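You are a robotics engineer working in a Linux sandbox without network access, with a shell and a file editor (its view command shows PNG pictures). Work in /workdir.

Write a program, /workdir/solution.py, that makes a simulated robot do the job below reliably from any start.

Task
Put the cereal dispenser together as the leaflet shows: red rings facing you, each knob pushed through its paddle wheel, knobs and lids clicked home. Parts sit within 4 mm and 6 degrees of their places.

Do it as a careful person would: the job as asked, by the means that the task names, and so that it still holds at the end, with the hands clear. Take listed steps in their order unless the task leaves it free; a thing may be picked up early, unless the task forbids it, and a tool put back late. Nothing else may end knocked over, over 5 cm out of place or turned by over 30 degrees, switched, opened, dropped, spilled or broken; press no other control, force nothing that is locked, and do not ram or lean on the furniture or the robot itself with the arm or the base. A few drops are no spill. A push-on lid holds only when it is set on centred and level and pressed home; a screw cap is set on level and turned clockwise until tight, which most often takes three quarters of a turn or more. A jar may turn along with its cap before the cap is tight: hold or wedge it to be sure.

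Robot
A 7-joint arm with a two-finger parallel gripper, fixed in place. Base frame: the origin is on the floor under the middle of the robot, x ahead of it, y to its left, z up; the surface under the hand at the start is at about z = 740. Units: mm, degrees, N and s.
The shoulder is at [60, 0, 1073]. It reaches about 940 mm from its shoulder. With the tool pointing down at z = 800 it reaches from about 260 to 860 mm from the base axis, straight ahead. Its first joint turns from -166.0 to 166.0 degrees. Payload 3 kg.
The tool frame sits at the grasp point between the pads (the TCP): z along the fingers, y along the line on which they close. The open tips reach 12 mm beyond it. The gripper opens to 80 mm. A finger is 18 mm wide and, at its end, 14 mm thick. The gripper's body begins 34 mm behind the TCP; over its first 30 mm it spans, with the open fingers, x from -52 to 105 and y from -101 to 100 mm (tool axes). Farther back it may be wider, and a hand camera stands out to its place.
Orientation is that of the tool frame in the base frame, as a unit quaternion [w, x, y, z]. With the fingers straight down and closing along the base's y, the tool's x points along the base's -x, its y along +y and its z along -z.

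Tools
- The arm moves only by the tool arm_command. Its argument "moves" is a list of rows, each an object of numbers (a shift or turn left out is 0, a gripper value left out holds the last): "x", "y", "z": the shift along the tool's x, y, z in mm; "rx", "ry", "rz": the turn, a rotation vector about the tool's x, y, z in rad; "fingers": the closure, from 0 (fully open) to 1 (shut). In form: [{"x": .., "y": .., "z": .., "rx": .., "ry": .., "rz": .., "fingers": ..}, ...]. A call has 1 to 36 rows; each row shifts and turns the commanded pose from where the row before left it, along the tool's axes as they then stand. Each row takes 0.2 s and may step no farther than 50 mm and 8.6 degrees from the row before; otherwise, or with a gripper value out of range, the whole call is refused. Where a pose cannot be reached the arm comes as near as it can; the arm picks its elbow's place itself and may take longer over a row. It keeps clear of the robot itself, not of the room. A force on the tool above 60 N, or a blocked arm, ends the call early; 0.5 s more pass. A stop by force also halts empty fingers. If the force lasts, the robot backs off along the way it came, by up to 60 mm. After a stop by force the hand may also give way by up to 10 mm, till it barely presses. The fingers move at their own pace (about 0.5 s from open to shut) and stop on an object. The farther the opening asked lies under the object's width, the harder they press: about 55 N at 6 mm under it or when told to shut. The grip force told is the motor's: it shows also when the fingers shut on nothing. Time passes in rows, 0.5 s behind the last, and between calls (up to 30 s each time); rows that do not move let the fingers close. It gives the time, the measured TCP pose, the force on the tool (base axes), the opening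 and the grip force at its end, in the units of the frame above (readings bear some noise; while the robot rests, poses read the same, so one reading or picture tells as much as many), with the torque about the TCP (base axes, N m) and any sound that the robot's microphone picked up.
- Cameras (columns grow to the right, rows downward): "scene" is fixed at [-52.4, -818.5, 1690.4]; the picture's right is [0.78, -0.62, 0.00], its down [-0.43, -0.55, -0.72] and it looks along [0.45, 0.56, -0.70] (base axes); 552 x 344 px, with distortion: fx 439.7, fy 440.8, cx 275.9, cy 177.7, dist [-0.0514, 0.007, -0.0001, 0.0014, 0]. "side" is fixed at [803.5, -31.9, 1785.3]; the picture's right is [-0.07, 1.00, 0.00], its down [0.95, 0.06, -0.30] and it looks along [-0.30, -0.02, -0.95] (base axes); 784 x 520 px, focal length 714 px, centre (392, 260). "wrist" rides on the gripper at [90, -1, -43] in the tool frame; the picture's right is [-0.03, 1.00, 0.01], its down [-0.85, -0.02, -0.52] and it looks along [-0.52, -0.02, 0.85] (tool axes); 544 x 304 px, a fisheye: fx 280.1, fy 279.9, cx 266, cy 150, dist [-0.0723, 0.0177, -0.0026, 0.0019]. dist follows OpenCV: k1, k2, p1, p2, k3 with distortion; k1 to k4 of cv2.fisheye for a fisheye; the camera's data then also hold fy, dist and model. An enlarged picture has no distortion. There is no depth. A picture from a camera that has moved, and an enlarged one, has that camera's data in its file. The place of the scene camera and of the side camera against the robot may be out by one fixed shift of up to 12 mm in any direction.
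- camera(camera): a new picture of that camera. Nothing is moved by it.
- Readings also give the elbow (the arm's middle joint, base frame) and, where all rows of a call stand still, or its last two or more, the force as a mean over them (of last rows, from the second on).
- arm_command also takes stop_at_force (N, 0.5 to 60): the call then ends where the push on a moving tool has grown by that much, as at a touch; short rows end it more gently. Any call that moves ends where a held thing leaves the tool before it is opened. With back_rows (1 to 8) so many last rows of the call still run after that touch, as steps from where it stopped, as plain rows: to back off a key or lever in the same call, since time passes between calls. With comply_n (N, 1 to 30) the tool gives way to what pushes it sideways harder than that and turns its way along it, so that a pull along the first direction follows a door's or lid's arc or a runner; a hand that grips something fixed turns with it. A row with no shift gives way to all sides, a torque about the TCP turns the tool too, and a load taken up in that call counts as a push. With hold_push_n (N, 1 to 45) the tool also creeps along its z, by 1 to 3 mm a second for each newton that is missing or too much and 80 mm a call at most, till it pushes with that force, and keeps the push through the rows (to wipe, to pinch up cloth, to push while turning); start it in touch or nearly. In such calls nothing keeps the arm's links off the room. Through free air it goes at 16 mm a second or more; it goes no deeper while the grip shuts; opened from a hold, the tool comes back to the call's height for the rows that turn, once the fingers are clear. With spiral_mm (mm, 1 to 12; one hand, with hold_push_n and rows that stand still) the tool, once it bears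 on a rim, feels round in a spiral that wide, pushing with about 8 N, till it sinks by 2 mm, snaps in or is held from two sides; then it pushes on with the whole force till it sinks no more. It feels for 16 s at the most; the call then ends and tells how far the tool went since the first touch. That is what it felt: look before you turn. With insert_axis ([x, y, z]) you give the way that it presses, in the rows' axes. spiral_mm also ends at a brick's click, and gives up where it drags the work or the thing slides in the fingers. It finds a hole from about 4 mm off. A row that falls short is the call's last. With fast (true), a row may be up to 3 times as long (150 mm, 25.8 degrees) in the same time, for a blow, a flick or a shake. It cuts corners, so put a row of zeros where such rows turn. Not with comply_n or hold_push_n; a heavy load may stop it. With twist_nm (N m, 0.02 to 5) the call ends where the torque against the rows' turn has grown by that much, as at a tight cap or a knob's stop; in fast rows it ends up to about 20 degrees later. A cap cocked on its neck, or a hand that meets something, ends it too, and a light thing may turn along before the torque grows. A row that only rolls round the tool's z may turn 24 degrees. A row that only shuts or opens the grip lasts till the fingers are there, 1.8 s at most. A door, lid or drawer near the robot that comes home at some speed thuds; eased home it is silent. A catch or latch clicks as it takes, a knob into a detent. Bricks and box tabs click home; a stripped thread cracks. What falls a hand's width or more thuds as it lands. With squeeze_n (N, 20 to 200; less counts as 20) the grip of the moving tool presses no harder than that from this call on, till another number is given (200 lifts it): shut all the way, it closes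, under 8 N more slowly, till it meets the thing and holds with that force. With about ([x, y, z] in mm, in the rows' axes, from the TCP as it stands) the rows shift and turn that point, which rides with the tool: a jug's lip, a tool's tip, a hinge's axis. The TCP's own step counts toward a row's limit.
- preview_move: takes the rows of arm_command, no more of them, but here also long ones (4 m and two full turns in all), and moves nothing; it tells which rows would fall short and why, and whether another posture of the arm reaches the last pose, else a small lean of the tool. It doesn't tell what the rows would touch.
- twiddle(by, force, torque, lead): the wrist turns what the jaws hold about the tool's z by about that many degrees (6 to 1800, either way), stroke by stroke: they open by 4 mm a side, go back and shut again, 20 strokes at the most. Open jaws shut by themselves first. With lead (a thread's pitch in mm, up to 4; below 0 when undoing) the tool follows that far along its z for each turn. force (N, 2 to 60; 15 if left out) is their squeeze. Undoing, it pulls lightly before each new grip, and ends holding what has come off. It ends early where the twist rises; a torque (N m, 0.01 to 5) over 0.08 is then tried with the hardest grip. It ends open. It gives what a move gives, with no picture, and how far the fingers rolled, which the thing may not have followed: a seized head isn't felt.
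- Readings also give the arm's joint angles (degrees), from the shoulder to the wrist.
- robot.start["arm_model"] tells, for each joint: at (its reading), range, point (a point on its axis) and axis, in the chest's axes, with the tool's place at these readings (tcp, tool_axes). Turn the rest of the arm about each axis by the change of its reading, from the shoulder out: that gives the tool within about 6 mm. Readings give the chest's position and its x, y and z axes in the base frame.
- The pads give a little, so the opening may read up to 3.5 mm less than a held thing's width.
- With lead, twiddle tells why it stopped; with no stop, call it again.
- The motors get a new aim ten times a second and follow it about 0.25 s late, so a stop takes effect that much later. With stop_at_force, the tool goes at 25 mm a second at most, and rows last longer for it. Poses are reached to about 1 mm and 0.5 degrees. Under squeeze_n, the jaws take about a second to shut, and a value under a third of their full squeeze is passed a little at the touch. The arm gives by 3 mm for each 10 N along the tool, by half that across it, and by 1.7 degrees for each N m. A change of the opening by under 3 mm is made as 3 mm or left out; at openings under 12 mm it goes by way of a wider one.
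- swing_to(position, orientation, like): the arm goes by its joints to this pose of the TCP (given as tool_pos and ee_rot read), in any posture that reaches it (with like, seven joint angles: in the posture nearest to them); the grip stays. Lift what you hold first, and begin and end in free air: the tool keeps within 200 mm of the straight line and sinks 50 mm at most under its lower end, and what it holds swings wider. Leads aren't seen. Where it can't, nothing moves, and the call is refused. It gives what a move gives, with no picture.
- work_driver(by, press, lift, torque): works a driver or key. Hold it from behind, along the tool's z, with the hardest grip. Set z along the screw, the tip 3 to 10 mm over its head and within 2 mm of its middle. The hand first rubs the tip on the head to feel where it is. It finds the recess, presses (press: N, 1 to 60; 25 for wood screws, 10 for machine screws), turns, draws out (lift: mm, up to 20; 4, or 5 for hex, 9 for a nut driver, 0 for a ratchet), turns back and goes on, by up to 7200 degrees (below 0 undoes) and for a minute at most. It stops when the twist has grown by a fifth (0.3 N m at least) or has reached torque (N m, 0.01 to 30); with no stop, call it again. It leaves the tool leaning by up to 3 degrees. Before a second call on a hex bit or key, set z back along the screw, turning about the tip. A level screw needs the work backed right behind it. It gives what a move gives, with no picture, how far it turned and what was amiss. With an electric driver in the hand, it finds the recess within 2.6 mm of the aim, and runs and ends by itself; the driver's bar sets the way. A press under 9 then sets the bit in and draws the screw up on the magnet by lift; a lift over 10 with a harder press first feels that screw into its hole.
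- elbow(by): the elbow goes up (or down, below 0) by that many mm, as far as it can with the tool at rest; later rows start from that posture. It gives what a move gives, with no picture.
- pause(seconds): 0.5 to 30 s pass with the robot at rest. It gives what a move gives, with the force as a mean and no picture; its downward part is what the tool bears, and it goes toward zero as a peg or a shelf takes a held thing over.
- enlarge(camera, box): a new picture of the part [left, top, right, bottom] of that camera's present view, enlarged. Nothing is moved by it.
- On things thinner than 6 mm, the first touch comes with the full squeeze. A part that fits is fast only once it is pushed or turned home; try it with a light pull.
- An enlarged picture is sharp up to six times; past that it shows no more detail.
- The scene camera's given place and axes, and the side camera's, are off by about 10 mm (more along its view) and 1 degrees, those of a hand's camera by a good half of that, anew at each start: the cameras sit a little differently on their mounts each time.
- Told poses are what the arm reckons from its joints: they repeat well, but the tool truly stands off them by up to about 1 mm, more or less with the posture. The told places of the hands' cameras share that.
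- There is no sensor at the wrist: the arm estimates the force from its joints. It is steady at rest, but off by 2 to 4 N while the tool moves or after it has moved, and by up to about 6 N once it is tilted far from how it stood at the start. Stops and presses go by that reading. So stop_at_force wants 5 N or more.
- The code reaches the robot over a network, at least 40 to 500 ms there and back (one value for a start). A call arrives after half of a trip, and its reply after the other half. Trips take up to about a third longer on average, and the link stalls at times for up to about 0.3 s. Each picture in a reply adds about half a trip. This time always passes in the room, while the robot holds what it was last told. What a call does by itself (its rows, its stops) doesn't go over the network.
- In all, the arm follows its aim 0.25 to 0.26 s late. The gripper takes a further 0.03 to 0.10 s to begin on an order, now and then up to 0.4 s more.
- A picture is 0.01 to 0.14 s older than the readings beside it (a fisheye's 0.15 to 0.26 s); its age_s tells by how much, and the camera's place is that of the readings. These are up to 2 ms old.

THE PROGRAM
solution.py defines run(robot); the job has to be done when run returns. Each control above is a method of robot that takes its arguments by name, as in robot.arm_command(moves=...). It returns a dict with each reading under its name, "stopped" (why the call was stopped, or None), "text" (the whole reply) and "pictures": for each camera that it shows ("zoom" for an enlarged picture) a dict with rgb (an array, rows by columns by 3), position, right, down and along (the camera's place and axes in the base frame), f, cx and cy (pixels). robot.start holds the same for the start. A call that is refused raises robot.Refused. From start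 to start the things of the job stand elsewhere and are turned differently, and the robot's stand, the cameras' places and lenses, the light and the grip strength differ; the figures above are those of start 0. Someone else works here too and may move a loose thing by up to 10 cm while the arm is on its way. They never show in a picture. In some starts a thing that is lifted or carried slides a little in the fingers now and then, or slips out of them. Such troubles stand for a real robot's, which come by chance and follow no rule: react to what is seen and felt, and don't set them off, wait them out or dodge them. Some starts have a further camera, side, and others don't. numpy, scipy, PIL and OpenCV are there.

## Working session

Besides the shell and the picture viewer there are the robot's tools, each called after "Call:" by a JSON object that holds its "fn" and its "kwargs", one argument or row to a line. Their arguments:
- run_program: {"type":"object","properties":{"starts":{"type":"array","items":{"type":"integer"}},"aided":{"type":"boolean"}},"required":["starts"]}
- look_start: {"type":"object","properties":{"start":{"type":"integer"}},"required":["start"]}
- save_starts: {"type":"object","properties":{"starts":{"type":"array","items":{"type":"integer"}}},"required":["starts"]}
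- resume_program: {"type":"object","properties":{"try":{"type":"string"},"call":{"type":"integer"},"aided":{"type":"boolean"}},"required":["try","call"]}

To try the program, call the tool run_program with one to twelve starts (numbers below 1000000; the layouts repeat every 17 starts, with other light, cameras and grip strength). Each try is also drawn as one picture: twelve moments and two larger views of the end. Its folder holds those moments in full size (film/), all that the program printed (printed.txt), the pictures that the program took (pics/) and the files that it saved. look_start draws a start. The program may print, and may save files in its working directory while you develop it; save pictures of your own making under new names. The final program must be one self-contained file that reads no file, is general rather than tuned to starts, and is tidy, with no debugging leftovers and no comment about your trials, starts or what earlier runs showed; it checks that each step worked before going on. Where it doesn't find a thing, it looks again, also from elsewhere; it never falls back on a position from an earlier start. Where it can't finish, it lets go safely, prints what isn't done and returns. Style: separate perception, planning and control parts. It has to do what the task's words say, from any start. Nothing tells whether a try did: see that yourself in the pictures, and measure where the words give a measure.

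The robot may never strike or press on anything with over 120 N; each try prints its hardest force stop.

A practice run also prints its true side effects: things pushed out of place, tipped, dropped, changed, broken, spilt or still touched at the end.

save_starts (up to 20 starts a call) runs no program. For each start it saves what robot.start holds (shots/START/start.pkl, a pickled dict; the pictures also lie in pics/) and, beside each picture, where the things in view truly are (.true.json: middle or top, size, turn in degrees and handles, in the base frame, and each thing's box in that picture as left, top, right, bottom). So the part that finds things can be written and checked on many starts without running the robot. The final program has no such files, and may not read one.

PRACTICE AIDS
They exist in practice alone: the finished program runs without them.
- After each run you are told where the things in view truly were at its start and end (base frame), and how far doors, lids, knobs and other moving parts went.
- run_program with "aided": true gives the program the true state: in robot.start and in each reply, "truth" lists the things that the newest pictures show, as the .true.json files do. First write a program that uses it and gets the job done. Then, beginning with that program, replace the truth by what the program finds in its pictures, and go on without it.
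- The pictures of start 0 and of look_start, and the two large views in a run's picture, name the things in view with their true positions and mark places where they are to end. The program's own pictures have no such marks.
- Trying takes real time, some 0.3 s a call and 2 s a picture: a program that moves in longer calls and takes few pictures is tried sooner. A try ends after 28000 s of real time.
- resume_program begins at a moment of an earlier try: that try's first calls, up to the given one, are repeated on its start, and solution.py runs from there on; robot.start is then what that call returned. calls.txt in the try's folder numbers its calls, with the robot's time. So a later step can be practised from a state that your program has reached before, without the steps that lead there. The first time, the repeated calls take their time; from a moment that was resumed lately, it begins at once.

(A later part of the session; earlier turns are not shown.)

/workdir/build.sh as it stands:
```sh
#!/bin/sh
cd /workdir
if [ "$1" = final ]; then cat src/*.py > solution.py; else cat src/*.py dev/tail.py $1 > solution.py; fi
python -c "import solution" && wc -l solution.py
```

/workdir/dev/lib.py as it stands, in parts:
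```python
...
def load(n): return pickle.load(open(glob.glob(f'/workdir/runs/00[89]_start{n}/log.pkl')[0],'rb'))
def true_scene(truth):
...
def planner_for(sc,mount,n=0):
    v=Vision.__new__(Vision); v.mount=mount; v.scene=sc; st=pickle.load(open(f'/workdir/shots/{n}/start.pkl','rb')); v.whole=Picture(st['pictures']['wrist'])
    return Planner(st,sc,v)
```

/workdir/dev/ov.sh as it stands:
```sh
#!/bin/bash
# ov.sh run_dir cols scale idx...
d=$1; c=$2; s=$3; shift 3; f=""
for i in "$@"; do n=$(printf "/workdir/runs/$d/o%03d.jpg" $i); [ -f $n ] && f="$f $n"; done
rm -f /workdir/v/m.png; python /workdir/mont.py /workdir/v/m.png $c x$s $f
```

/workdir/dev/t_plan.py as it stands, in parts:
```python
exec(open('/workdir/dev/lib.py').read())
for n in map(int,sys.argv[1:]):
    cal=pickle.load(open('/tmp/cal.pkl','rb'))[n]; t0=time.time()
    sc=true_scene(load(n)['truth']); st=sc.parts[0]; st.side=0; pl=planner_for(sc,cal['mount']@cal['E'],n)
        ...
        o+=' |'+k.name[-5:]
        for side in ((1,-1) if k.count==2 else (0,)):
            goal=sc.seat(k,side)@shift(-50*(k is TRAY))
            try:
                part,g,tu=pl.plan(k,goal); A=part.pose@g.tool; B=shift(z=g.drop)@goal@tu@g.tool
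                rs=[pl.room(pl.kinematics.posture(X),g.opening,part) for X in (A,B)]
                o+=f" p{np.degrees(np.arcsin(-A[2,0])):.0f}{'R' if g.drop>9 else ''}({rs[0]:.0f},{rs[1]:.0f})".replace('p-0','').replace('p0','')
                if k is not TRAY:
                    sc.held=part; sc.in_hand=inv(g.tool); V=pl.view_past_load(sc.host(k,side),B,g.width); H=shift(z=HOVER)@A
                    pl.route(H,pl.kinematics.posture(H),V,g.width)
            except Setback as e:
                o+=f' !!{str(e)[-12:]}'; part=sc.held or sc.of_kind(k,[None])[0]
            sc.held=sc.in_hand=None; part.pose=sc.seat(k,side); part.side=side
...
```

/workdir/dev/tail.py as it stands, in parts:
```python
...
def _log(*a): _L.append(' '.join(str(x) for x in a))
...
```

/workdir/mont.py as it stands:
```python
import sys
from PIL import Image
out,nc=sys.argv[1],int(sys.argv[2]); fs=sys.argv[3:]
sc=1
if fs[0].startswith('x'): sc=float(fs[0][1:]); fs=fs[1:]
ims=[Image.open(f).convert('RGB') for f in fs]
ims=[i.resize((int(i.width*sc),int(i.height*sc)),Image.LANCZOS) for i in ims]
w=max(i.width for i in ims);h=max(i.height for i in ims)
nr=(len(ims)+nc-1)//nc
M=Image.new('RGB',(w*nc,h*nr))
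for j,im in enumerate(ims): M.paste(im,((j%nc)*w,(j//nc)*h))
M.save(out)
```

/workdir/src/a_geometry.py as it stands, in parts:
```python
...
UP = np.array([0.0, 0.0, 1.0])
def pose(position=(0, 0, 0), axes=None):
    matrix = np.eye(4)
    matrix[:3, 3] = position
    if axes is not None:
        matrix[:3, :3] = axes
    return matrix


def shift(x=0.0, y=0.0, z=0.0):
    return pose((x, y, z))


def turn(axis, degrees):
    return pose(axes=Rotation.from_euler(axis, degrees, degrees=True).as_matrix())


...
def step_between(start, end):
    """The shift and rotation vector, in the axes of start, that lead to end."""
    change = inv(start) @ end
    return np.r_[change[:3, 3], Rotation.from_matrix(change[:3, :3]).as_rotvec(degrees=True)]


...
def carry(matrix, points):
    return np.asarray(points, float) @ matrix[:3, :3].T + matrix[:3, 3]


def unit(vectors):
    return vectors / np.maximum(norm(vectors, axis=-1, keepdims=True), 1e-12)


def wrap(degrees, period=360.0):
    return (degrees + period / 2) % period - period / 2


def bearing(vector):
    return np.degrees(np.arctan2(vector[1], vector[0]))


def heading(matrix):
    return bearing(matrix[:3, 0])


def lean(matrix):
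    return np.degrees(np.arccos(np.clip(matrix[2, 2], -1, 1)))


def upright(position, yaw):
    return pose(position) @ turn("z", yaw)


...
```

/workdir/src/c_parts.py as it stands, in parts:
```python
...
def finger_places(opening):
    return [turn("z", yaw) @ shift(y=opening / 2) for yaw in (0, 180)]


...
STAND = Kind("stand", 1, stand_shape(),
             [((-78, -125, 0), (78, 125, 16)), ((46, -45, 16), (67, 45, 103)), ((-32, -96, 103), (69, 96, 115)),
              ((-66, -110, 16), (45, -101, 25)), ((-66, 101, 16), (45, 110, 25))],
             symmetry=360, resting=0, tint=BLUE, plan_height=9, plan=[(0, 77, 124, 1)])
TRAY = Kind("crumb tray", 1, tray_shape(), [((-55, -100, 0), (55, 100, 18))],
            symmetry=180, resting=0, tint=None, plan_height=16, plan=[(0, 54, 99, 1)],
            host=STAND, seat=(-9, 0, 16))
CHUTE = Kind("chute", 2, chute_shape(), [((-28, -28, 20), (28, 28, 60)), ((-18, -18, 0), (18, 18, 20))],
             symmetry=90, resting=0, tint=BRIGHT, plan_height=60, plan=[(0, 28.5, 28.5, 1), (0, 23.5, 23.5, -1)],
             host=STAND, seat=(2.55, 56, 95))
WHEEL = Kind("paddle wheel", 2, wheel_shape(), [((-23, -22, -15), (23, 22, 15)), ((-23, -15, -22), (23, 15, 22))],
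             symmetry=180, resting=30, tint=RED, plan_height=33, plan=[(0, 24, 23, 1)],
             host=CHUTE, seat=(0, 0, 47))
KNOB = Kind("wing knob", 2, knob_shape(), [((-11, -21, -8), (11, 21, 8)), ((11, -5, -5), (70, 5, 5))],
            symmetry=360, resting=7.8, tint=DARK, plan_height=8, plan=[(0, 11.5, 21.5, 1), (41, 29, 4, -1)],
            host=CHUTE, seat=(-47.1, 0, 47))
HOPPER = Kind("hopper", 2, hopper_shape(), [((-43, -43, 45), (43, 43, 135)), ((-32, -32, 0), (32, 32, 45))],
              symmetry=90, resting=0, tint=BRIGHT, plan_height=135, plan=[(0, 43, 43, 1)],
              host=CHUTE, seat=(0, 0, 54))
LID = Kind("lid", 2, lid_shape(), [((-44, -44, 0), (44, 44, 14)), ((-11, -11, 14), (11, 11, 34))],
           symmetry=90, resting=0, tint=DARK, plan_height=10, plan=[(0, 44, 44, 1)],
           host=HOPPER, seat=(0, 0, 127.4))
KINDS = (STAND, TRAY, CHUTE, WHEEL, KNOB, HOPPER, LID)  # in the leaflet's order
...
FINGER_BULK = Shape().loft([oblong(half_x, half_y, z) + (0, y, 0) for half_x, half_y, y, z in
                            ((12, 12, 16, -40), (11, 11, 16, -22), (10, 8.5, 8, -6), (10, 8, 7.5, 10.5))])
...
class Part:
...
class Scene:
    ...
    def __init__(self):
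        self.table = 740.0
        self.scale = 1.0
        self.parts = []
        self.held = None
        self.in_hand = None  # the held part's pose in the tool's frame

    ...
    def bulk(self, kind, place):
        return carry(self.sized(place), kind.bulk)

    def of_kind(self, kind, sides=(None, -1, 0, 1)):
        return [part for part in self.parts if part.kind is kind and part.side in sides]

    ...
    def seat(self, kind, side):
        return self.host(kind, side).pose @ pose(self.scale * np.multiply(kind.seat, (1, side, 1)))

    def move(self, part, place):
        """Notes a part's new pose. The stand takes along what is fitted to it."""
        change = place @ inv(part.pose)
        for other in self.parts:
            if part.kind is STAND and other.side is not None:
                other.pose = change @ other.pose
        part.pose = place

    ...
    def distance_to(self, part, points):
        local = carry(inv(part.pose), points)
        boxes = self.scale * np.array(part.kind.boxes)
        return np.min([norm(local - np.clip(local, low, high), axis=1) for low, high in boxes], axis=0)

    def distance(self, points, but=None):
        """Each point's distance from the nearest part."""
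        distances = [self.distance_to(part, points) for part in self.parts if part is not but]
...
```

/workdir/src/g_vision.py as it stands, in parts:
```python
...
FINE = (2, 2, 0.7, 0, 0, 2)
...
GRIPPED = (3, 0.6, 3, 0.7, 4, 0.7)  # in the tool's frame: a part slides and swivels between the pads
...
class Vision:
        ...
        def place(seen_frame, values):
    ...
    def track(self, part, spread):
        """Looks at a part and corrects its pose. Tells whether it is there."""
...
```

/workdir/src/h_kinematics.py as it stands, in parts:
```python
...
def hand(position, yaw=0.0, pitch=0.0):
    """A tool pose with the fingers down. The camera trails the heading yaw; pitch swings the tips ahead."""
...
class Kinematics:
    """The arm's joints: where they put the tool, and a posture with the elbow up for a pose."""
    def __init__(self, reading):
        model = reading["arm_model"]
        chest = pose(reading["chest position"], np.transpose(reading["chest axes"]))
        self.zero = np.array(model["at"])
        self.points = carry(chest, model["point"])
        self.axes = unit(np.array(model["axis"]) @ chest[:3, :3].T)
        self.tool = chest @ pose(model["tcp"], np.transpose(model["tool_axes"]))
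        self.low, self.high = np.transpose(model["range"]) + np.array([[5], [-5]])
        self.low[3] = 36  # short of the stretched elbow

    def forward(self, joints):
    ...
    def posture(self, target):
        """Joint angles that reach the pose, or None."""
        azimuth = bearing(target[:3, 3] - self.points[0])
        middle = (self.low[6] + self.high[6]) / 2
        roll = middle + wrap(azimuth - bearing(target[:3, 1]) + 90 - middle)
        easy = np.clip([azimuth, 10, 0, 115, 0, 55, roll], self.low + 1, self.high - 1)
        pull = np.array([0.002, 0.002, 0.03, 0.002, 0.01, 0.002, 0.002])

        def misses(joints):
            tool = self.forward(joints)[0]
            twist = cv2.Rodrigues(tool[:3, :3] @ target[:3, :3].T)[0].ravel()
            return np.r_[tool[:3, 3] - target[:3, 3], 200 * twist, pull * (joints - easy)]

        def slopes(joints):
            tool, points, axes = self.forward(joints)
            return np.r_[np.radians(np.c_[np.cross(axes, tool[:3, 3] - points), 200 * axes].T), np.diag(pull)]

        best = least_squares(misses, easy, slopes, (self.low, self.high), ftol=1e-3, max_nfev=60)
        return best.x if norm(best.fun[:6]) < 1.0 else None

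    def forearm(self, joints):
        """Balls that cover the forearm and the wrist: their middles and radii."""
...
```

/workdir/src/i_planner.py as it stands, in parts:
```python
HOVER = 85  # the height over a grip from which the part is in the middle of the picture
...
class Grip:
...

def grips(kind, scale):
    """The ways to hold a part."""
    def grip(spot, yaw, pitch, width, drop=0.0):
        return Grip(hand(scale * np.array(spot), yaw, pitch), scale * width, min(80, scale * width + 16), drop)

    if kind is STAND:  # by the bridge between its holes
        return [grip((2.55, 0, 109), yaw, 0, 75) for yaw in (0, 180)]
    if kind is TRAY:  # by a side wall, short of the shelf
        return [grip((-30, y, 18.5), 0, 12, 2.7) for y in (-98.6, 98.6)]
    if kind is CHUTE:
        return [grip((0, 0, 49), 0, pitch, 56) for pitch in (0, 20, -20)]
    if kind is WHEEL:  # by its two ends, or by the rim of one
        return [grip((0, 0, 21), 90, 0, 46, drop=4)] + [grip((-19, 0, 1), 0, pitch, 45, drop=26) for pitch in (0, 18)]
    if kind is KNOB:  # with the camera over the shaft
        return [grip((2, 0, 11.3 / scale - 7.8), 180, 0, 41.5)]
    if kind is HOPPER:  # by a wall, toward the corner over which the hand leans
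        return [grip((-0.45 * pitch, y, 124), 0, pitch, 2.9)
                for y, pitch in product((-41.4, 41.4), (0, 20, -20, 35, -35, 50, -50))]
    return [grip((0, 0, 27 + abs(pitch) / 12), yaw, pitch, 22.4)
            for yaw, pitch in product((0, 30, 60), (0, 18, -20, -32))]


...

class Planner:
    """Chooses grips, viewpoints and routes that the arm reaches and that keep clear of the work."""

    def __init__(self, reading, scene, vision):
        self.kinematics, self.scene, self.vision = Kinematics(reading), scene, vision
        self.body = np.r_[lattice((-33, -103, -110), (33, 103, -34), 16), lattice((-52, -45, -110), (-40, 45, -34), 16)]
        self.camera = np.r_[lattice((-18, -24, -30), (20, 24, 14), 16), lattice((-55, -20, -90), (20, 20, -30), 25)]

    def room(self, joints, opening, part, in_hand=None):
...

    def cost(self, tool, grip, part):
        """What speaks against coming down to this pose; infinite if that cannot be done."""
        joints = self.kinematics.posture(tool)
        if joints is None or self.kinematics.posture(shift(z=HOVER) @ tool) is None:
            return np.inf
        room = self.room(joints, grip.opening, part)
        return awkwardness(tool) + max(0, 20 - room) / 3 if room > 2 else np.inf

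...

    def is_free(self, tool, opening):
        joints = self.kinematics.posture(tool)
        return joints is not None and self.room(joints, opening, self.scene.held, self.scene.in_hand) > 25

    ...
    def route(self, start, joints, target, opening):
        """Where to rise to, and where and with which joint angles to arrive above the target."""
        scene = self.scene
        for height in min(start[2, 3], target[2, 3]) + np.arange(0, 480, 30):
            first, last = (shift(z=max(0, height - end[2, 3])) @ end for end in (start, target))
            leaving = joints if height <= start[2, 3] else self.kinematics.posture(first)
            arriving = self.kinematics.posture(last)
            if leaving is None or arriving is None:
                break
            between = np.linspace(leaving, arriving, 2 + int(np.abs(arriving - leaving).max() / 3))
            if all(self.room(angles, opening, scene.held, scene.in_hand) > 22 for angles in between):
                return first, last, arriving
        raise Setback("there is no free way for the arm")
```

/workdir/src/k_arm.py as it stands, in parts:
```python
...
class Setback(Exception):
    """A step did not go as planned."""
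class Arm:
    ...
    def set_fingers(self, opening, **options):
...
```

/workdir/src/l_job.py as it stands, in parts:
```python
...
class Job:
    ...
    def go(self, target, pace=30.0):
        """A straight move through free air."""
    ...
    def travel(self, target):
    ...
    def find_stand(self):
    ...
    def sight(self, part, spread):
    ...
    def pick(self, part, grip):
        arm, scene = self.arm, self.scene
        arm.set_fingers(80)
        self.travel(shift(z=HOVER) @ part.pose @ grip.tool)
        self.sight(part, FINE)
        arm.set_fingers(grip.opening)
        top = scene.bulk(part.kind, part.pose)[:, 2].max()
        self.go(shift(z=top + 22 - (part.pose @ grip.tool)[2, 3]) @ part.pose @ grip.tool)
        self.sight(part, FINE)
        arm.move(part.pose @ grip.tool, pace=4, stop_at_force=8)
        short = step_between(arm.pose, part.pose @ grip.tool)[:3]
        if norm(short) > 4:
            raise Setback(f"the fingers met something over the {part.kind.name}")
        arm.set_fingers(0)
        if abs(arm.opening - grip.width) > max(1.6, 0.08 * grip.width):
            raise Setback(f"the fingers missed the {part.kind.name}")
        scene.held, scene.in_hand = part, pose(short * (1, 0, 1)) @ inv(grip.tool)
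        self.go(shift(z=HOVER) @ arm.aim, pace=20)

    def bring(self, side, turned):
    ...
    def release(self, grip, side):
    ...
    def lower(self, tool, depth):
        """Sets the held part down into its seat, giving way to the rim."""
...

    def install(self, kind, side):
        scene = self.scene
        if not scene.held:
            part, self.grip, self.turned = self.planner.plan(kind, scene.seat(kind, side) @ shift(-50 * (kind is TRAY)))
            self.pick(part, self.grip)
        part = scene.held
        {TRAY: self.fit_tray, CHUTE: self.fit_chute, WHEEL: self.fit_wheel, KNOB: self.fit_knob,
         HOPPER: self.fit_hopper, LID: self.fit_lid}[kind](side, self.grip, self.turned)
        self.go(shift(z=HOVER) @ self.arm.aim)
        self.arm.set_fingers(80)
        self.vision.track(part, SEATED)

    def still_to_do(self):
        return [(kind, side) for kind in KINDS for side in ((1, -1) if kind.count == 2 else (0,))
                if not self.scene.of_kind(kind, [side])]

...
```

```bash
cd /workdir && cat > /tmp/t.py <<'E'
exec(open('/workdir/dev/lib.py').read())
def why(pl,T,g,part):
    sc=pl.scene; q=pl.kinematics.posture(T)
    if q is None: return 'noIK'
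    if pl.kinematics.posture(shift(z=HOVER)@T) is None: return 'noIKhover'
    m,r=pl.kinematics.forearm(q)
    sets=dict(body=(carry(T,pl.body[pl.body[:,0]>-35]),0),block=(carry(T,pl.body[pl.body[:,0]<-35]),0),cam=(carry(T,pl.camera+pl.vision.mount[:3,3]),0),arm=(m,r),fing=(np.concatenate([carry(T@p,FINGER_BULK.triangles[:,0]) for p in finger_places(g.opening)]),0))
    o=[f'{n}-{p.kind.name[-5:]}' for n,(P,r) in sets.items() for p in sc.parts if p is not part and (sc.distance_to(p,P)-r).min()<2]
    o+=[n+'-table' for n in('body','block','cam') if sets[n][0][:,2].min()<sc.table+2]
    return '+'.join(o) or 'ok'
for n,k in ((2,TRAY),(5,TRAY),(9,TRAY),(5,KNOB),(8,KNOB),(11,KNOB),(15,KNOB),(10,WHEEL),(15,WHEEL),(1,HOPPER)):
    cal=pickle.load(open('/tmp/cal.pkl','rb'))[n]
    sc=true_scene(load(n)['truth']); sc.parts[0].side=0; pl=planner_for(sc,cal['mount']@cal['E'],n)
    sc.parts=[p for p in sc.parts if p.kind is STAND or KINDS.index(p.kind)>=KINDS.index(k)]
    for p in sc.of_kind(k):
        w=[why(pl,p.pose@turn('z',a)@g.tool,g,p) for g in grips(k,sc.scale) for a in range(0,360,k.symmetry)]
        if k is TRAY: w+=[why(pl,sc.seat(k,0)@shift(-50)@g.tool,g,p) for g in grips(k,sc.scale)]
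        if 'ok' not in w or k is TRAY: print(n,k.name,p.pose[:2,3],round(heading(p.pose)),pl.vision.mount[:3,3].round(),set(w) if k is HOPPER else w)
print(np.array([ (c['mount']@c['E'])[:3,3] for c in pickle.load(open('/tmp/cal.pkl','rb')).values()]).T.round())
E
python /tmp/t.py
```

```text
2 crumb tray [356. 185.] 15 [ 94.  -1. -57.] ['noIK', 'body-chute+cam-stand', 'body-chute', 'cam-stand+fing- knob', 'ok', 'ok']
5 crumb tray [369. 113.] 14 [ 83.   0. -44.] ['noIK', 'body-chute', 'body-chute', 'ok', 'ok', 'body-opper']
9 crumb tray [375.  49.] 12 [ 95.   8. -41.] ['noIKhover', 'body-chute+cam-stand', 'noIKhover', 'cam-stand', 'ok', 'ok']
5 wing knob [344.17 -59.45] -16 [ 83.   0. -44.] ['noIKhover']
8 wing knob [448.93  -3.3 ] 27 [ 91.  -5. -40.] ['fing-lid']
11 wing knob [ 464.43 -291.89] -6 [ 89.  -1. -45.] ['fing-lid']
15 wing knob [314.   -14.95] 19 [ 80.  -7. -46.] ['noIK']
15 paddle wheel [452. 414.] -11 [ 80.  -7. -46.] ['body-opper+fing-opper', 'body-opper+cam-opper+fing-opper', 'body-opper', 'body-opper+cam-opper', 'body-opper', 'body-opper+body-opper+cam-opper+arm-opper']
[[ 97.  93.  94.  95.  88.  83.  92.  89.  91.  95.  91.  89.  92.  87.  93.  80.  84.]
 [ -1.  -2.  -1.   3.   9.   0.  -1.   7.  -5.   8.   8.  -1.   3.  -4.  -1.  -7.   4.]
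 [-55. -44. -57. -42. -44. -44. -43. -48. -40. -41. -47. -45. -43. -48. -38. -46. -49.]]
```

```bash
cd /workdir && cat > /tmp/t2.py <<'E'
exec(open('/workdir/dev/lib.py').read())
import scipy.optimize as so
def ls(*a,**k):
    r=so.least_squares(*a,**k); k.update(ftol=1e-8,max_nfev=500); r2=so.least_squares(*a,**k); print(r.x.round(),r.nfev,round(norm(r.fun[:6]),1),'|',r2.x.round(),r2.nfev,round(norm(r2.fun[:6]),1)); return r
least_squares=ls
K=Kinematics(pickle.load(open('shots/0/start.pkl','rb')))
for T in (hand((344,-59,835),164),hand((314,-15,760),199),hand((350,80,755),15,12),hand((350,80,755),15,0),hand((300,0,755),0,0),hand((300,0,840),0,12),hand((450,-200,755),-27+45+180,0),hand((350,-100,755),-19+45+180,0),hand((350,-100,840),-19+45+180,0)): K.posture(T)
E
python /tmp/t2.py
```

```text
[  54.  -34.  -87.  169.  -72.   36. -129.] 19 0.1 | [  54.  -34.  -87.  169.  -72.   36. -129.] 21 0.1
[  -2.   16.   -0.  169.    3.    1. -204.] 9 35.4 | [  -2.   16.   -0.  169.    3.    1. -204.] 12 35.4
[  46.   22.  -17.  152.  144.    5. -129.] 25 0.0 | [  47.   22.  -18.  152.  144.    6. -128.] 33 0.0
[ 14.  17.   7. 168.  22.  -6. -16.] 60 0.0 | [ 15.  17.   4. 169.  11.  -6.  -8.] 72 0.0
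[ 26.  18.  -5. 162. 111.   2. -90.] 28 0.0 | [ 26.  18.  -5. 162. 111.   2. -90.] 32 0.0
[  39.   -5.  -19.  169.  128.   -7. -109.] 26 0.1 | [  39.   -5.  -19.  169.  128.   -7. -109.] 28 0.1
[ -9.  25. -13. 145.  28.  12. 114.] 18 0.0 | [ -9.  25. -13. 145.  28.  12. 114.] 20 0.0
[-19.  17.   7. 167.  28.  -5. 114.] 54 0.0 | [-19.  17.   7. 167.  28.  -5. 114.] 57 0.0
[ 94.  94. -84. 165.  97.  92.  83.] 60 0.1 | [ 94.  94. -84. 165.  97.  92.  83.] 66 0.0
```

```bash
cd /workdir && python - <<'E'
s=open('src/h_kinematics.py').read()
s=s.replace('''        self.low[3] = 36  # short of the stretched elbow
''','''        self.low[1:4], self.high[2] = (-62, -55, 36), 55  # the elbow stays up, and short of stretched
''')
s=s.replace('''        best = least_squares(misses, easy, slopes, (self.low, self.high), ftol=1e-3, max_nfev=60)
        return best.x if norm(best.fun[:6]) < 1.0 else None
''','''        for swivel in (0, 80, -80):
            guess = easy + swivel * np.array([0, 0, 0, 0, 1, 0, 0])
            guess[6] = np.clip(middle + wrap(roll - swivel - middle), self.low[6] + 1, self.high[6] - 1)
            best = least_squares(misses, guess, slopes, (self.low, self.high), ftol=1e-3, max_nfev=50)
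            if norm(best.fun[:6]) < 1.0:
                return best.x
            if best.x[3] < self.low[3] + 2:
                break
        return None
''')
open('src/h_kinematics.py','w').write(s)

s=open('src/i_planner.py').read()
a=s.index('def grips('); b=s.index('class Planner')
s=s[:a]+'''def grips(kind, scale, for_fitting=True):
    """The ways to hold a part. There are more of them for only moving it about the table."""
    def grip(spot, yaw, pitch, width, drop=0.0):
        return Grip(hand(scale * np.array(spot), yaw, pitch), scale * width, min(80, scale * width + 11), drop)

    if kind is STAND:  # by the bridge between its holes
        return [grip((2.55, 0, 109), yaw, 0, 75) for yaw in (0, 180)]
    if kind is TRAY:  # by a side wall, short of the shelf
        return [grip((x, y, 18.5), 0, pitch, 2.7)
                for y, (x, pitch) in product((-98.6, 98.6), ((-28, 10), (-38, 0), (-42, -8)))]
    if kind is CHUTE:
        return [grip((0, 0, 49), 0, pitch, 56) for pitch in (0, 20, -20)]
    if kind is WHEEL:  # by its two ends, or by the rim of one
        return ([grip((0, 0, 21), 90, 0, 46, drop=4)] +
                [grip((-19, 0, 1), 0, pitch, 45, drop=26) for pitch in (0, 18)])
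    if kind is KNOB:  # by the wing's ends, with the camera over the shaft
        height = 11.3 / scale - 7.8
        others = [grip((2, 0, height), yaw, pitch, 41.5) for yaw, pitch in ((0, 0), (0, -15), (180, 12))]
        others += [grip((30, 0, height), yaw, 0, 7.9) for yaw in (90, 270)]
        return [grip((2, 0, height), 180, 0, 41.5)] + ([] if for_fitting else others)
    if kind is HOPPER:  # by a wall, toward the corner over which the hand leans
        return [grip((-0.45 * pitch, y, 124), 0, pitch, 2.9)
                for y, pitch in product((-41.4, 41.4), (0, 20, -20, 35, -35, 50, -50))]
    return [grip((0, 0, 27 + abs(pitch) / 12), yaw, pitch, 22.4) for yaw, pitch in product((0, 45), (0, 18, -20, -32))]


def awkwardness(tool, joints):
    """How far the hand is from hanging straight down with its camera toward the robot, and the arm from plain."""
    yaw = wrap(bearing(tool[:3, 1]) - 90 - bearing(tool[:3, 3]))
    return (180 - lean(tool)) / 15 + abs(yaw) / 90 + (abs(joints[2]) + abs(joints[4])) / 40


'''+s[b:]
a=s.index('    def cost('); b=s.index('    def is_free')
s=s[:a]+'''    def above(self, tool, height):
        """The pose that much higher and its joint angles, drawn toward the middle of the arm's reach if need be."""
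        outward = unit(tool[:3, 3] * (1, 1, 0)) * np.sign(550 - norm(tool[:2, 3]))
        for slope in (0, 0.25, 0.5, 0.8):
            raised = pose(height * (UP + slope * outward)) @ tool
            joints = self.kinematics.posture(raised)
            if joints is not None:
                return raised, joints
        return None, None

    def cost(self, tool, grip, part):
        """What speaks against coming down to this pose; infinite if that cannot be done."""
        joints = self.kinematics.posture(tool)
        if joints is None or self.kinematics.posture(shift(z=35) @ tool) is None or self.above(tool, HOVER)[0] is None:
            return np.inf
        room = self.room(joints, grip.opening, part)
        return awkwardness(tool, joints) + max(0, 16 - room) / 3 if room > 1 else np.inf

    def plan(self, parts, goal, for_fitting=True):
        """Which of some like parts to take to the goal, by which grip, and turned by which symmetry; or None."""
        kind = parts[0].kind
        turns = [turn("z", yaw) for yaw in range(0, 360, kind.symmetry)]
        plans = []
        for grip in grips(kind, self.scene.scale, for_fitting):
            giving = [(self.cost(shift(z=grip.drop) @ goal @ spin @ grip.tool, grip, None), spin) for spin in turns]
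            for part, spun in product(parts, turns):
                taking = self.cost(part.pose @ spun @ grip.tool, grip, part) + grip.drop / 8
                plans += [(taking + cost, part, replace(grip, tool=spun @ grip.tool), spin @ inv(spun))
                          for cost, spin in giving if spin is spun or kind is not CHUTE]
        cost, *plan = min(plans, key=itemgetter(0))
        return plan if cost < np.inf else None

    def plan_making_room(self, wanted):
        """A plan and its goal for moving a hemmed-in part, or else its nearest neighbour, to a vacant place."""
        scene = self.scene
        loose = [part for part in scene.parts if part.side is None and part.kind not in (TRAY, WHEEL)]
        spots = np.array(scene.vacated)
        spots = spots[np.argsort(np.abs(norm(spots[:, :2], axis=1) - 500) / 4 - np.minimum(scene.distance(spots), 130))]
        for part in sorted(loose, key=lambda part: scene.distance_to(part, carry(wanted.pose, [(0, 0, 40)]))[0])[:3]:
            for spot in spots[:3]:
                goal = upright((*spot[:2], scene.table + scene.scale * part.kind.resting), bearing(spot) - 25)
                if scene.distance(scene.bulk(part.kind, goal)).min() > 25 and (plan := self.plan([part], goal, False)):
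                    return plan, goal
        raise Setback(f"the {wanted.kind.name} cannot be reached")

'''+s[b:]
a=s.index('            first, last = (shift'); b=s.index('            if leaving is None')
s=s[:a]+'''            first, leaving = self.above(start, height - start[2, 3]) if height > start[2, 3] else (start, joints)
            last, arriving = self.above(target, max(0, height - target[2, 3]))
'''+s[b:]
open('src/i_planner.py','w').write(s)
s=open('dev/t_plan.py').read()
s=s.replace("for side in ((1,-1) if k.count==2 else (0,)):","for side in ((0,) if k.count==1 else (1,-1) if k in(KNOB,LID) else (-1,1)):")
s=s.replace("part,g,tu=pl.plan(k,goal);","plan=pl.plan(sc.of_kind(k,[None]),goal)\n                if not plan: raise Setback('noplan')\n                part,g,tu=plan;").replace("H=shift(z=HOVER)@A","H=pl.above(A,HOVER)[0]")
s=s.replace("                if k is not TRAY:","                for X in (A,B):\n                    q=pl.kinematics.posture(X)\n                    if abs(q[2])+abs(q[4])>50: o+=f'q{q[2]:.0f},{q[4]:.0f}'\n                if k is not TRAY:")
open('dev/t_plan.py','w').write(s)
E
export OMP_NUM_THREADS=1 OPENBLAS_NUM_THREADS=1; python dev/t_plan.py $(seq 0 8) > /tmp/a.txt & python dev/t_plan.py $(seq 9 16) > /tmp/b.txt; wait; cat /tmp/a.txt /tmp/b.txt
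```

```text
 0 | tray (37,12) |chute (18,19) (61,19) |wheel R(8,3) R(29,3) | knob (29,7) (20,7) !! for the arm |opper (46,99) (108,24) |lid (61,9) p-20(37,8) 15s
 1 | tray (26,12) |chute (34,17) (32,17) |wheel (34,1) R(53,4) | knob (31,6) (39,6) |opper (146,92) p-20(29,15) |lid (22,8) (55,8) 15s
 2 | tray (29,12)q14,54 |chute (23,21) (31,21) |wheel R(9,3) R(30,3) | knob (19,8) (27,8) !! for the arm |opper (34,107) (167,27) |lid (53,10) (10,10) !! for the arm 15s
 3 | tray (28,12) |chute (62,19) (50,19) |wheel (35,2) R(25,3) | knob (17,7) (7,7) |opper (47,99) p35(82,71) |lid (55,9) (25,9) 13s
 4 | tray (30,12) |chute (63,18) (17,18) |wheel (29,1) (58,1) | knob (24,7) (28,7) !! for the arm |opper (64,96) p20(106,15) |lid (46,9) (43,9) 15s
 5 | tray (16,12) |chute (30,20) (35,20) |wheel R(9,3) R(41,3) | knob (41,8) !! for the arm (41,8)q-4,-83 |opper (18,104) (86,26) |lid (44,10) p-20(20,9) 15s
 6 | tray (12,12) |chute (27,17) (58,17) |wheel R(8,4) R(9,4) | knob (27,6) (30,6) |opper (49,92) p20(105,15) |lid (15,8) p-20(38,6) 15s
 7 | tray (23,12) |chute (26,20) (83,20) |wheel (19,2) (25,2) | knob (29,8) (31,8) |opper p20(27,103) p20(127,18) |lid (30,10) (57,10) 15s
 8 | tray (37,12) |chute (58,20) (31,20) |wheel (37,2) R(57,3) | knob (20,6) !! for the arm !!noplan |opper (45,106) p20(68,18) |lid (55,10) p-20(37,9) 12s
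 9 | tray (7,12) |chute (40,17) (45,17) |wheel (18,1) R(44,4) | knob (21,6) (26,6) |opper (24,92) (141,24) |lid (53,8) p-20(22,6)q25,-27 14s
10 | tray (36,12) |chute (36,19) (31,19) |wheel (32,2) !!noplan | knob (40,8) (10,8) |opper (159,102) p20(35,16) |lid (61,10) p-20(24,8) 14s
11 | tray (31,12) |chute (24,19) (41,19) |wheel (35,2) R(21,3) | knob (31,7) !! for the arm !!noplan |opper (23,99) (156,24) |lid (58,9) (15,9) 15s
12 | tray (39,12) |chute (36,18) (63,18) |wheel (20,1) (37,1) | knob (20,7) (12,7) |opper (23,96) (149,24) |lid (55,8) (26,8) 15s
13 | tray (51,12)q10,55 |chute (29,19) (31,19) |wheel (31,2) R(35,3) | knob (20,7) !! for the arm (11,7) |opper (30,100) (94,24) |lid (61,9) (28,9) !! for the arm 14s
14 | tray (26,12) |chute (22,17) (40,17) |wheel (23,1) (40,1) | knob (30,6) (13,6) |opper (32,94) (143,24) |lid (47,8) p18(15,7) 15s
15 | tray (8,12) |chute (24,17) (31,17) |wheel R(7,4) !!noplan | knob (23,6) !!noplan |opper (40,91) (147,24) |lid (53,8) (17,8) 15s
16 | tray (8,12) |chute (22,21) (36,21) |wheel (31,2) R(52,3) | knob (28,8) (5,8) !! for the arm |opper (18,107) (168,27) |lid (63,10) p-20(25,9) 16s
```

```bash
cd /workdir && python - <<'E'
s=open('/tmp/t.py').read()
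a=s.index('def why'); b=s.index('for n,k in')
open('dev/lib.py','a').write(s[a:b].replace("pl.kinematics.posture(shift(z=HOVER)@T) is None","pl.above(T,HOVER)[0] is None"))
s=open('dev/t_plan.py').read()
s=s.replace("                o+=f' !!","""                if 'noplan' in str(e):
                    p=sc.of_kind(k,[None])[0]
                    print([(why(pl,p.pose@turn('z',a)@g.tool,g,p),why(pl,shift(z=g.drop)@goal@turn('z',a)@g.tool,g,None)) for g in grips(k,sc.scale) for a in range(0,360,k.symmetry)][:6])
                else:
                    print(H[:3,3],V[:3,3],pl.kinematics.posture(H).round(),pl.kinematics.posture(V).round(),[(int(pl.above(H,h)[0] is not None),int(pl.above(V,h)[0] is not None)) for h in range(0,200,30)])
                o+=f' !!""")
open('dev/t_plan.py','w').write(s)
E
export OMP_NUM_THREADS=1 OPENBLAS_NUM_THREADS=1; python dev/t_plan.py 0 2 8 > /tmp/a.txt & python dev/t_plan.py 10 11 15 > /tmp/b.txt; wait; cat /tmp/a.txt /tmp/b.txt | grep -v "| tray"
```

```text
[ 289.41 -315.04  836.3 ] [ 550.64 -154.45  941.04] [  5.   8. -55. 157.  20.  19. 114.] [ -17.    5.    0.  133.    0.   42. -191.] [(1, 1), (0, 1), (1, 1), (1, 1), (1, 1), (1, 1), (1, 1)]
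[437.56  15.34 832.3 ] [519.04 106.86 946.16] [ 62.   7. -55. 159.  19.  18. 114.] [  13.   -2.   -0.  142.    0.   40. -174.] [(1, 1), (0, 1), (1, 1), (1, 1), (1, 1), (1, 1), (1, 1)]
[569.    31.   849.94] [ 462.03  252.75 1156.24] [ -35.   20.   36.  135.  -23.   31. -204.] [ 32. -15.  -0. 123.   0.  73. -20.] [(1, 1), (1, 1), (0, 1), (0, 1), (1, 1), (1, 1), (1, 1)]
[425.76  64.17 828.3 ] [509.76 354.96 941.63] [ -50.    7.   55.  160.  -21.   17. -204.] [  38.   14.   -0.  121.   -0.   45. -151.] [(1, 1), (0, 1), (1, 1), (1, 1), (1, 1), (1, 1), (1, 1)]
[('fing-lid', 'ok')]
[('body-opper+cam-opper', 'fing-chute'), ('body-opper+block-opper', 'fing-chute'), ('body-opper', 'ok'), ('body-opper+cam-opper', 'ok'), ('ok', 'fing-chute'), ('noIK', 'fing-chute')]
[ 385.09 -179.15  829.3 ] [607.28 -33.68 934.57] [ 26.   6. -51. 161.  16.  16. 114.] [  -4.   11.   -0.  127.   -0.   43. -188.] [(1, 1), (0, 1), (1, 1), (1, 1), (1, 1), (1, 1), (1, 1)]
[('fing-lid', 'ok')]
[('body-opper+fing-opper', 'fing-chute'), ('body-opper+cam-opper+fing-opper', 'fing-chute'), ('body-opper', 'ok'), ('body-opper+cam-opper', 'ok'), ('body-opper', 'fing-chute'), ('body-opper+body-opper+cam-opper+arm-opper', 'fing-chute')]
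[('ok', 'ok')]
```

```bash
cd /workdir && python - <<'E'
s=open('src/i_planner.py').read()
s=s.replace("46, drop=4)","46, drop=5)").replace("45, drop=26)","45, drop=26 + pitch / 6)")
s=s.replace('''        for slope in (0, 0.25, 0.5, 0.8):
            raised = pose(height * (UP + slope * outward)) @ tool
''','''        for drawn in (0, 25, 50, 90, 140):
            raised = pose(height * UP + min(drawn, height) * outward) @ tool
''')
s=s.replace('''        if joints is None or self.kinematics.posture(shift(z=35) @ tool) is None or self.above(tool, HOVER)[0] is None:
            return np.inf
        room = self.room(joints, grip.opening, part)
        return awkwardness(tool, joints) + max(0, 16 - room) / 3 if room > 1 else np.inf
''','''        room = 0 if joints is None or abs(joints[2]) > 25 else self.room(joints, grip.opening, part)
        if room < 1 or self.kinematics.posture(shift(z=45) @ tool) is None or self.above(tool, HOVER)[0] is None:
            return np.inf
        return awkwardness(tool, joints) + max(0, 16 - room) / 3
''')
s=s.replace('''            if leaving is None or arriving is None:
                break''','''            if leaving is None or arriving is None:
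                continue''')
a=s.index('    def plan_making_room'); b=s.index('    def is_free')
s=s[:a]+'''    def plan_making_room(self, wanted, seat):
        """A plan and its goal for moving a hemmed-in part, or one of its neighbours, to where another has been."""
        scene, fallback = self.scene, None
        loose = [part for part in scene.parts if part.side is None and part.kind not in (TRAY, WHEEL)]
        loose.sort(key=lambda part: scene.distance_to(part, carry(wanted.pose, [(0, 0, 40)]))[0])
        spots = sorted(scene.vacated, key=lambda spot: abs(norm(spot[:2]) - 500) / 3 - scene.distance(spot[None])[0])
        for part, spot, yaw in product(loose[:3], spots, (-25, -65)):
            goal = upright((*spot[:2], scene.table + scene.scale * part.kind.resting), bearing(spot) + yaw)
            if scene.distance(scene.bulk(part.kind, goal)).min() > 25 and (plan := self.plan([part], goal, False)):
                fallback = fallback or (plan, goal)
                origin, part.pose = part.pose, goal
                helps = self.plan([wanted], seat)
                part.pose = origin
                if helps:
                    return plan, goal
        if not fallback:
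            raise Setback(f"the {wanted.kind.name} cannot be reached")
        return fallback

'''+s[b:]
open('src/i_planner.py','w').write(s)
s=open('src/c_parts.py').read()
s=s.replace("        self.held = None\n","        self.vacated = []  # places on the table from which parts were taken\n        self.held = None\n")
open('src/c_parts.py','w').write(s)
s=open('src/l_job.py').read()
a=s.index("            part, self.grip, self.turned ="); b=s.index("            self.pick(part, self.grip)")
s=s[:a]+'''            loose, goal = scene.of_kind(kind, [None]), scene.seat(kind, side) @ shift(-50 * (kind is TRAY))
            for _ in range(3):
                if plan := self.planner.plan(loose, goal):
                    break
                self.make_room(loose[0], goal)
            part, self.grip, self.turned = plan
'''+s[b:]
s=s.replace('''    def install(''','''    def make_room(self, wanted, seat):
        (part, self.grip, turned), goal = self.planner.plan_making_room(wanted, seat)
        self.pick(part, self.grip)
        self.put_down(goal @ turned)

    def put_down(self, goal):
        scene, part = self.scene, self.scene.held
        self.travel(self.planner.above(goal @ inv(scene.in_hand), 45)[0])
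        self.vision.track(part, GRIPPED)
        self.lower(goal @ inv(scene.in_hand), 5)
        self.release(self.grip, None)
        part.pose = goal
        self.rise()

    def rise(self):
        self.go(shift(z=45) @ self.arm.aim, pace=15)

    def install(''')
s=s.replace("self.travel(shift(z=HOVER) @ part.pose @ grip.tool)","self.travel(self.planner.above(part.pose @ grip.tool, HOVER)[0])")
s=s.replace('''        self.go(shift(z=HOVER) @ arm.aim, pace=20)
''','''        if part.kind is not WHEEL:
            scene.vacated += [carry(part.pose, (0, y, 0)) for y in ((-55, 0, 55) if part.kind is TRAY else (0,))]
        self.rise()
''')
s=s.replace("for side in ((1, -1) if kind.count == 2 else (0,))","for side in ((0,) if kind.count == 1 else (1, -1) if kind in (KNOB, LID) else (-1, 1))")
s=s.replace("self.go(shift(z=HOVER) @ self.arm.aim)","self.rise()\n        self.go(self.planner.above(self.arm.aim, HOVER - 45)[0])")
open('src/l_job.py','w').write(s)
E
./build.sh
```

```text
1337 solution.py
```

Call:
{"fn": "run_program", "kwargs": {
  "starts": [0],
  "aided": true
}}

```text
start 0: the program ran to its end; ended at 369 s after 306 calls; force stops 0; side effects: cd jar1 is still touched; picture: runs/016_start0/film.png
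truly, at the start (base frame, mm): dispenser stand middle [599.0, -103.0, 798.0], turned -96.0 degrees; crumb tray middle [417.0, -48.0, 749.0], turned 81.0 degrees; chute middle [417.0, 179.0, 770.0], turned -95.0 degrees; paddle wheel middle [549.0, 245.0, 770.0], turned 87.0 degrees; clear hopper middle [658.0, 156.0, 808.0], turned -23.0 degrees; chute middle [461.0, 256.0, 770.0], turned -74.0 degrees; paddle wheel middle [544.0, 165.0, 770.0], turned 87.0 degrees; clear hopper middle [669.0, 302.0, 808.0], turned 43.0 degrees; wing knob middle [389.0, -242.0, 748.0], turned -118.0 degrees; square lid middle [595.0, -339.0, 757.0], turned -96.0 degrees; wing knob middle [317.0, -316.0, 748.0], turned -92.0 degrees; square lid middle [425.0, -343.0, 757.0], turned -105.0 degrees; wheel rest middle [547.0, 205.0, 746.0], turned -93.0 degrees
truly, at the end (base frame, mm): dispenser stand middle [615.0, -113.0, 798.0], turned -88.0 degrees; crumb tray middle [604.0, -112.0, 765.0], turned 92.0 degrees; chute middle [615.0, -56.0, 865.0], turned -88.0 degrees; paddle wheel middle [615.0, -56.0, 882.0], turned 92.0 degrees; clear hopper middle [658.0, 156.0, 808.0], turned -23.0 degrees; chute middle [620.0, -169.0, 865.0], turned -88.0 degrees; paddle wheel middle [619.0, -169.0, 882.0], turned 92.0 degrees; clear hopper middle [632.0, -230.0, 1051.0], turned -6.0 degrees; wing knob middle [597.0, -57.0, 882.0], turned -88.0 degrees; square lid middle [595.0, -339.0, 757.0], turned -96.0 degrees; wing knob middle [463.0, -86.0, 748.0], turned -144.0 degrees; square lid middle [425.0, -343.0, 757.0], turned -105.0 degrees; leaflet middle [817.0, -271.0, 868.0], turned -94.0 degrees
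setback bring/sight the chute is not where it was
setback bring/sight the chute is not where it was
setback bring/sight the chute is not where it was
setback bring/sight the chute is not where it was
```

```bash
cd /workdir && sed -n '/== paddle wheel 1/,/== hopper/p' runs/016_start0/log.txt | grep -v "travel\|install arm\|rise" | sed "s/install\///; s/arm_c//; s/stop_at_force/stop/; s/the force on the tool changed.*//" | cut -c1-170
```

```text
== paddle wheel 1
  187 t214 pick   [576.9, -156.9, 991.5] F [0.1, 1.3, -0.9] w 79.9 
    o31 paddle wheel sup 0.79 [ 0.6 -0.5  0.3  0.   0.   0.1] at [548.2 245.8 772.1] 176.8
  192 t220 pick   [529.9, 246.0, 858.2] F [-0.1, 0.2, 0.1] w 55.9 
  193 t221 pick   [528.9, 246.7, 816.2] F [-0.5, 0.0, 0.6] w 55.9 
    o32 paddle wheel sup 0.79 [ 0.1 -0.1 -0.1  0.   0.  -0. ] at [548.1 245.9 772. ] 176.7
  196 t225 pick  {'stop': 8} [529.5, 247.0, 773.4] F [-1.1, -0.1, 2.2] w 55.9 
  197 t227 pick   [529.4, 247.0, 773.4] F [-1.2, -0.1, 2.2] w 44.0 
    o33 chute sup 0.82 [-0.1  0.1  0.3  0.  -0.   0. ] at [607.8 -46.  837.2] -6.2
    o34 paddle wheel* sup 0.83 [-0.4 -0.   0.1 -0.  -0.1  0.1] at [678.2 -45.  939.3] 173.8
  204 t235 fit_wheel/lower   [588.9, -44.2, 933.0] F [0.9, 0.3, -0.3] w 44.0 
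  205 t236 fit_wheel/lower   [589.0, -44.0, 927.6] F [0.6, 0.5, 0.8] w 44.0 
  206 t238 fit_wheel/lower  {'stop': 12, 'comply_n': 3} [589.1, -44.1, 908.4] F [-1.4, -0.4, 3.2] w 44.0 
  207 t239 fit_wheel/release   [589.2, -44.1, 908.4] F [-1.3, 0.0, 3.3] w 55.9 
    o35 paddle wheel sup 0.81 [-0.4 -0.7 -0.  -0.1 -0.1  0. ] at [607.5 -46.7 884.4] -6.2
   => off seat [-0.4 -0.7 -0. ] yaw 0.0 lean 0.1
== wing knob 1
  213 t244 pick   [589.2, -44.2, 991.9] F [-1.2, -0.1, -0.6] w 79.9 
    o36 wing knob sup 0.76 [0.3 0.6 0.4 0.  0.  0.1] at [ 363.6 -228.5  749.8] -27.5
  218 t253 pick   [364.9, -229.4, 838.0] F [0.4, 1.0, 0.5] w 52.9 
  219 t254 pick   [365.8, -229.5, 780.1] F [-0.2, 0.9, 1.3] w 52.9 
    o37 wing knob sup 0.79 [ 0.2  0.4 -0.2  0.   0.  -0. ] at [ 364.  -228.2  749.7] -27.5
  222 t257 pick  {'stop': 8} [366.1, -228.9, 753.3] F [-1.2, -0.6, 1.3] w 52.9 
  223 t259 pick   [366.0, -228.8, 753.3] F [-1.1, -0.3, 1.4] w 41.3 
    o38 chute sup 0.74 [ 0.2 -0.8 -0.1  0.  -0.  -0.1] at [607.9 -46.8 837.1] -6.2
    o39 wing knob* sup 0.75 [ 0.4 -0.1  5.8 -0.  -4.5  0. ] at [560.8 -41.3 934.4] -6.1
  231 t268 fit_knob   [499.3, -35.5, 934.0] F [-0.4, -0.8, -0.1] w 41.2 
  232 t269 fit_knob   [503.9, -36.1, 894.1] F [-1.1, 0.2, 0.8] w 41.2 
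    o40 wing knob* sup 0.72 [-0.3  0.  -0.   0.1 -1.9  0.2] at [501.8 -35.8 885. ] -6.3
  235 t271 fit_knob   [509.0, -37.4, 894.0] F [-1.5, 0.6, -0.5] w 41.2 
  236 t274 fit_knob  {'stop': 6} [526.1, -38.7, 894.0] F [-2.6, 1.3, -1.3] w 41.2 
    o41 wing knob* sup 0.78 [-0.1 -0.1  0.3  0.1  1.5  0. ] at [524.5 -38.3 884.7] -6.2
  239 t278 fit_knob  {'stop': 8} [562.5, -42.2, 894.1] F [-4.6, -0.1, -0.9] w 41.2 heard: snap | stopped in row 13: 
  241 t280 fit_knob/release   [563.2, -42.4, 894.0] F [-2.1, 0.6, 0.6] w 53.1 
    o42 wing knob sup 0.86 [ 0.1 -0.   0.8 -0.1  1.1  0.2] at [561.1 -41.9 885.1] -6.1
   => off seat [ 0.1 -0.1  0.5] yaw 0.2 lean 0.1
== wing knob -1
  247 t286 pick   [562.3, -42.4, 979.3] F [-1.5, 1.2, -0.8] w 79.9 
    o43 wing knob sup 0.75 [ 0.6  0.7 -0.4  0.   0.  -0.1] at [ 287.6 -314.5  749.6] -1.7
  252 t298 pick   [305.2, -333.3, 838.0] F [-0.1, -0.9, 0.7] w 53.1 
  253 t300 pick   [289.8, -314.5, 779.3] F [-1.1, -0.1, -0.2] w 53.1 
    o44 wing knob sup 0.73 [ 0.3 -0.1 -0.4  0.   0.   0.1] at [ 287.8 -314.6  749.2] -1.6
  256 t303 pick  {'stop': 8} [289.5, -314.5, 752.1] F [-0.7, 1.6, 0.7] w 53.1 
  257 t304 pick   [289.4, -314.4, 752.0] F [-0.6, 1.8, 1.0] w 41.3 
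    o45 chute sup 0.71 [ 0.4  0.3  0.2  0.   0.  -0.1] at [ 596.1 -158.8  837.1] -6.3
    o46 wing knob* sup 0.32 [ -7.4   0.3   2.   -0.1 -13.8  -0.4] at [ 540.7 -153.2  938.5] -5.7
  263 t315 fit_knob   [495.1, -147.7, 931.4] F [-1.1, 0.1, 0.0] w 40.7 
  264 t317 fit_knob   [498.5, -147.6, 890.7] F [-5.1, 0.5, 2.0] w 40.7 
  265 t318 fit_knob/sight pause  [498.5, -147.5, 890.7] F [-5.0, 0.4, 2.0] w 40.7 
    o47 wing knob* sup 0.35 [ 0.6 -0.   3.  -0.1 -3.8  0.2] at [ 490.8 -146.8  882.4] -6.6
  267 t319 fit_knob   [499.5, -148.0, 892.4] F [-11.1, 1.4, -0.1] w 40.7 
  268 t321 fit_knob  {'stop': 6} [516.9, -149.8, 894.1] F [-12.3, 3.3, 2.0] w 40.7 
  269 t322 fit_knob/sight pause  [516.9, -149.8, 894.1] F [-12.3, 3.4, 1.9] w 40.7 
    o48 wing knob* sup 0.39 [-1.  -0.1 -0.2 -0.1 -0.6 -0. ] at [ 508.9 -149.2  885.3] -6.3
  271 t326 fit_knob  {'stop': 8} [555.2, -156.2, 893.6] F [-10.4, -1.4, 2.1] w 40.7 
  272 t327 fit_knob pause  [555.2, -156.0, 893.6] F [-10.0, -1.1, 2.0] w 40.7 
  273 t328 fit_knob/release   [555.4, -155.7, 893.5] F [-2.6, 0.3, -0.4] w 52.8 heard: thud
    o49 wing knob sup 0.09 [-0.1  3.7  0.6  0.3 -0.   2.2] at [ 547.6 -151.4  884.9] -4.8
   => off seat [-1.8 -1.7 -0.3] yaw -0.7 lean 0.4
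== hopper -1
```

```bash
cd /workdir && dev/ov.sh 016_start0 4 0.75 39 40 46 47
```

```text
(no output)
```

View /workdir/v/m.png

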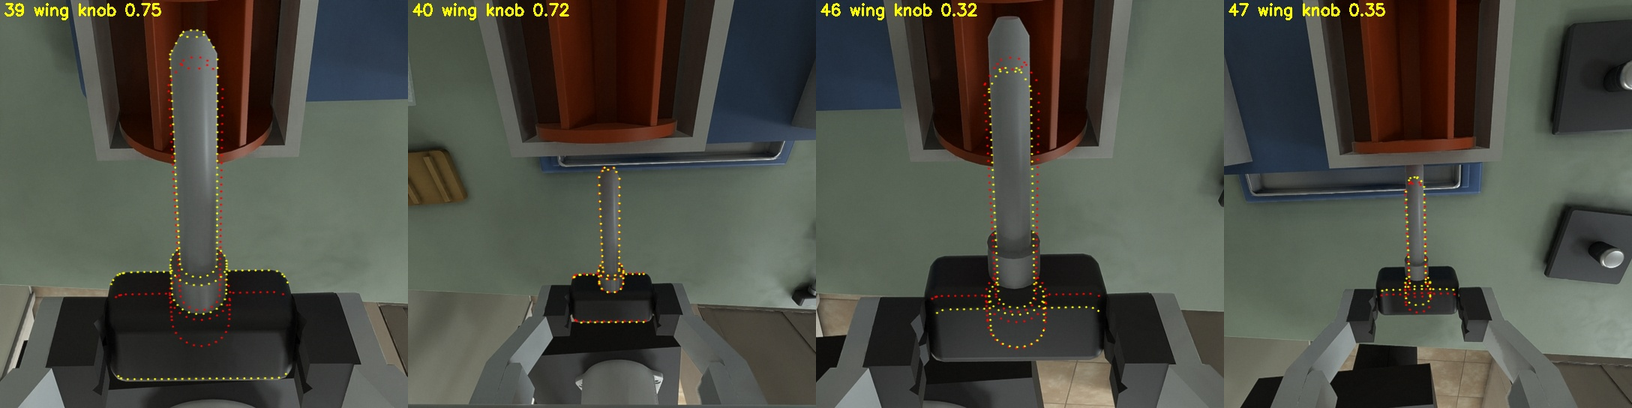

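```bash
cd /workdir && cat > dev/x_knob.py <<'E'
def _x(self):
    self.find_stand(); sc=self.scene; arm=self.arm
    t=[t for t in self.arm.robot.start['truth'] if t['name']=='wing knob'][0]
    part=Part(KNOB,upright([*t['centre'][:2],sc.table+7.8*sc.scale],t['yaw']+90)@shift(-29.5*sc.scale)); sc.parts.append(part); home=part.pose.copy()
    for x,touch,sq in ((2,0,200),(2,1,200),(2,1,20),(0,1,200),(6,1,200),(-3,1,35)):
        g=grips(KNOB,sc.scale)[0]; g.tool[0,3]=x; self.grip=g
        arm.set_fingers(60,squeeze_n=200); self.travel(shift(z=40)@part.pose@g.tool); self.sight(part,FINE)
        arm.move(shift(z=-5*touch)@part.pose@g.tool,pace=3,stop_at_force=6); z=arm.pose[2,3]-sc.table
        arm.set_fingers(0,squeeze_n=sq); sc.held=part; sc.in_hand=H=inv(arm.pose)@part.pose; o=[]
        def m():
            self.vision.track(part,GRIPPED); self.vision.track(part,GRIPPED); o.append(step_between(H,sc.in_hand)[[0,2,4]])
        m(); self.rise(); m(); arm.robot.pause(seconds=5); m()
        A=arm.aim.copy(); self.travel(shift(60,150,150)@A); m(); self.travel(A); m()
        _log('XX',x,touch,sq,f'z {z:.1f} w {arm.opening}',*o)
        self.put_down(home)
Job.assemble=_x
E
./build.sh dev/x_knob.py
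```

```text
1353 solution.py
```

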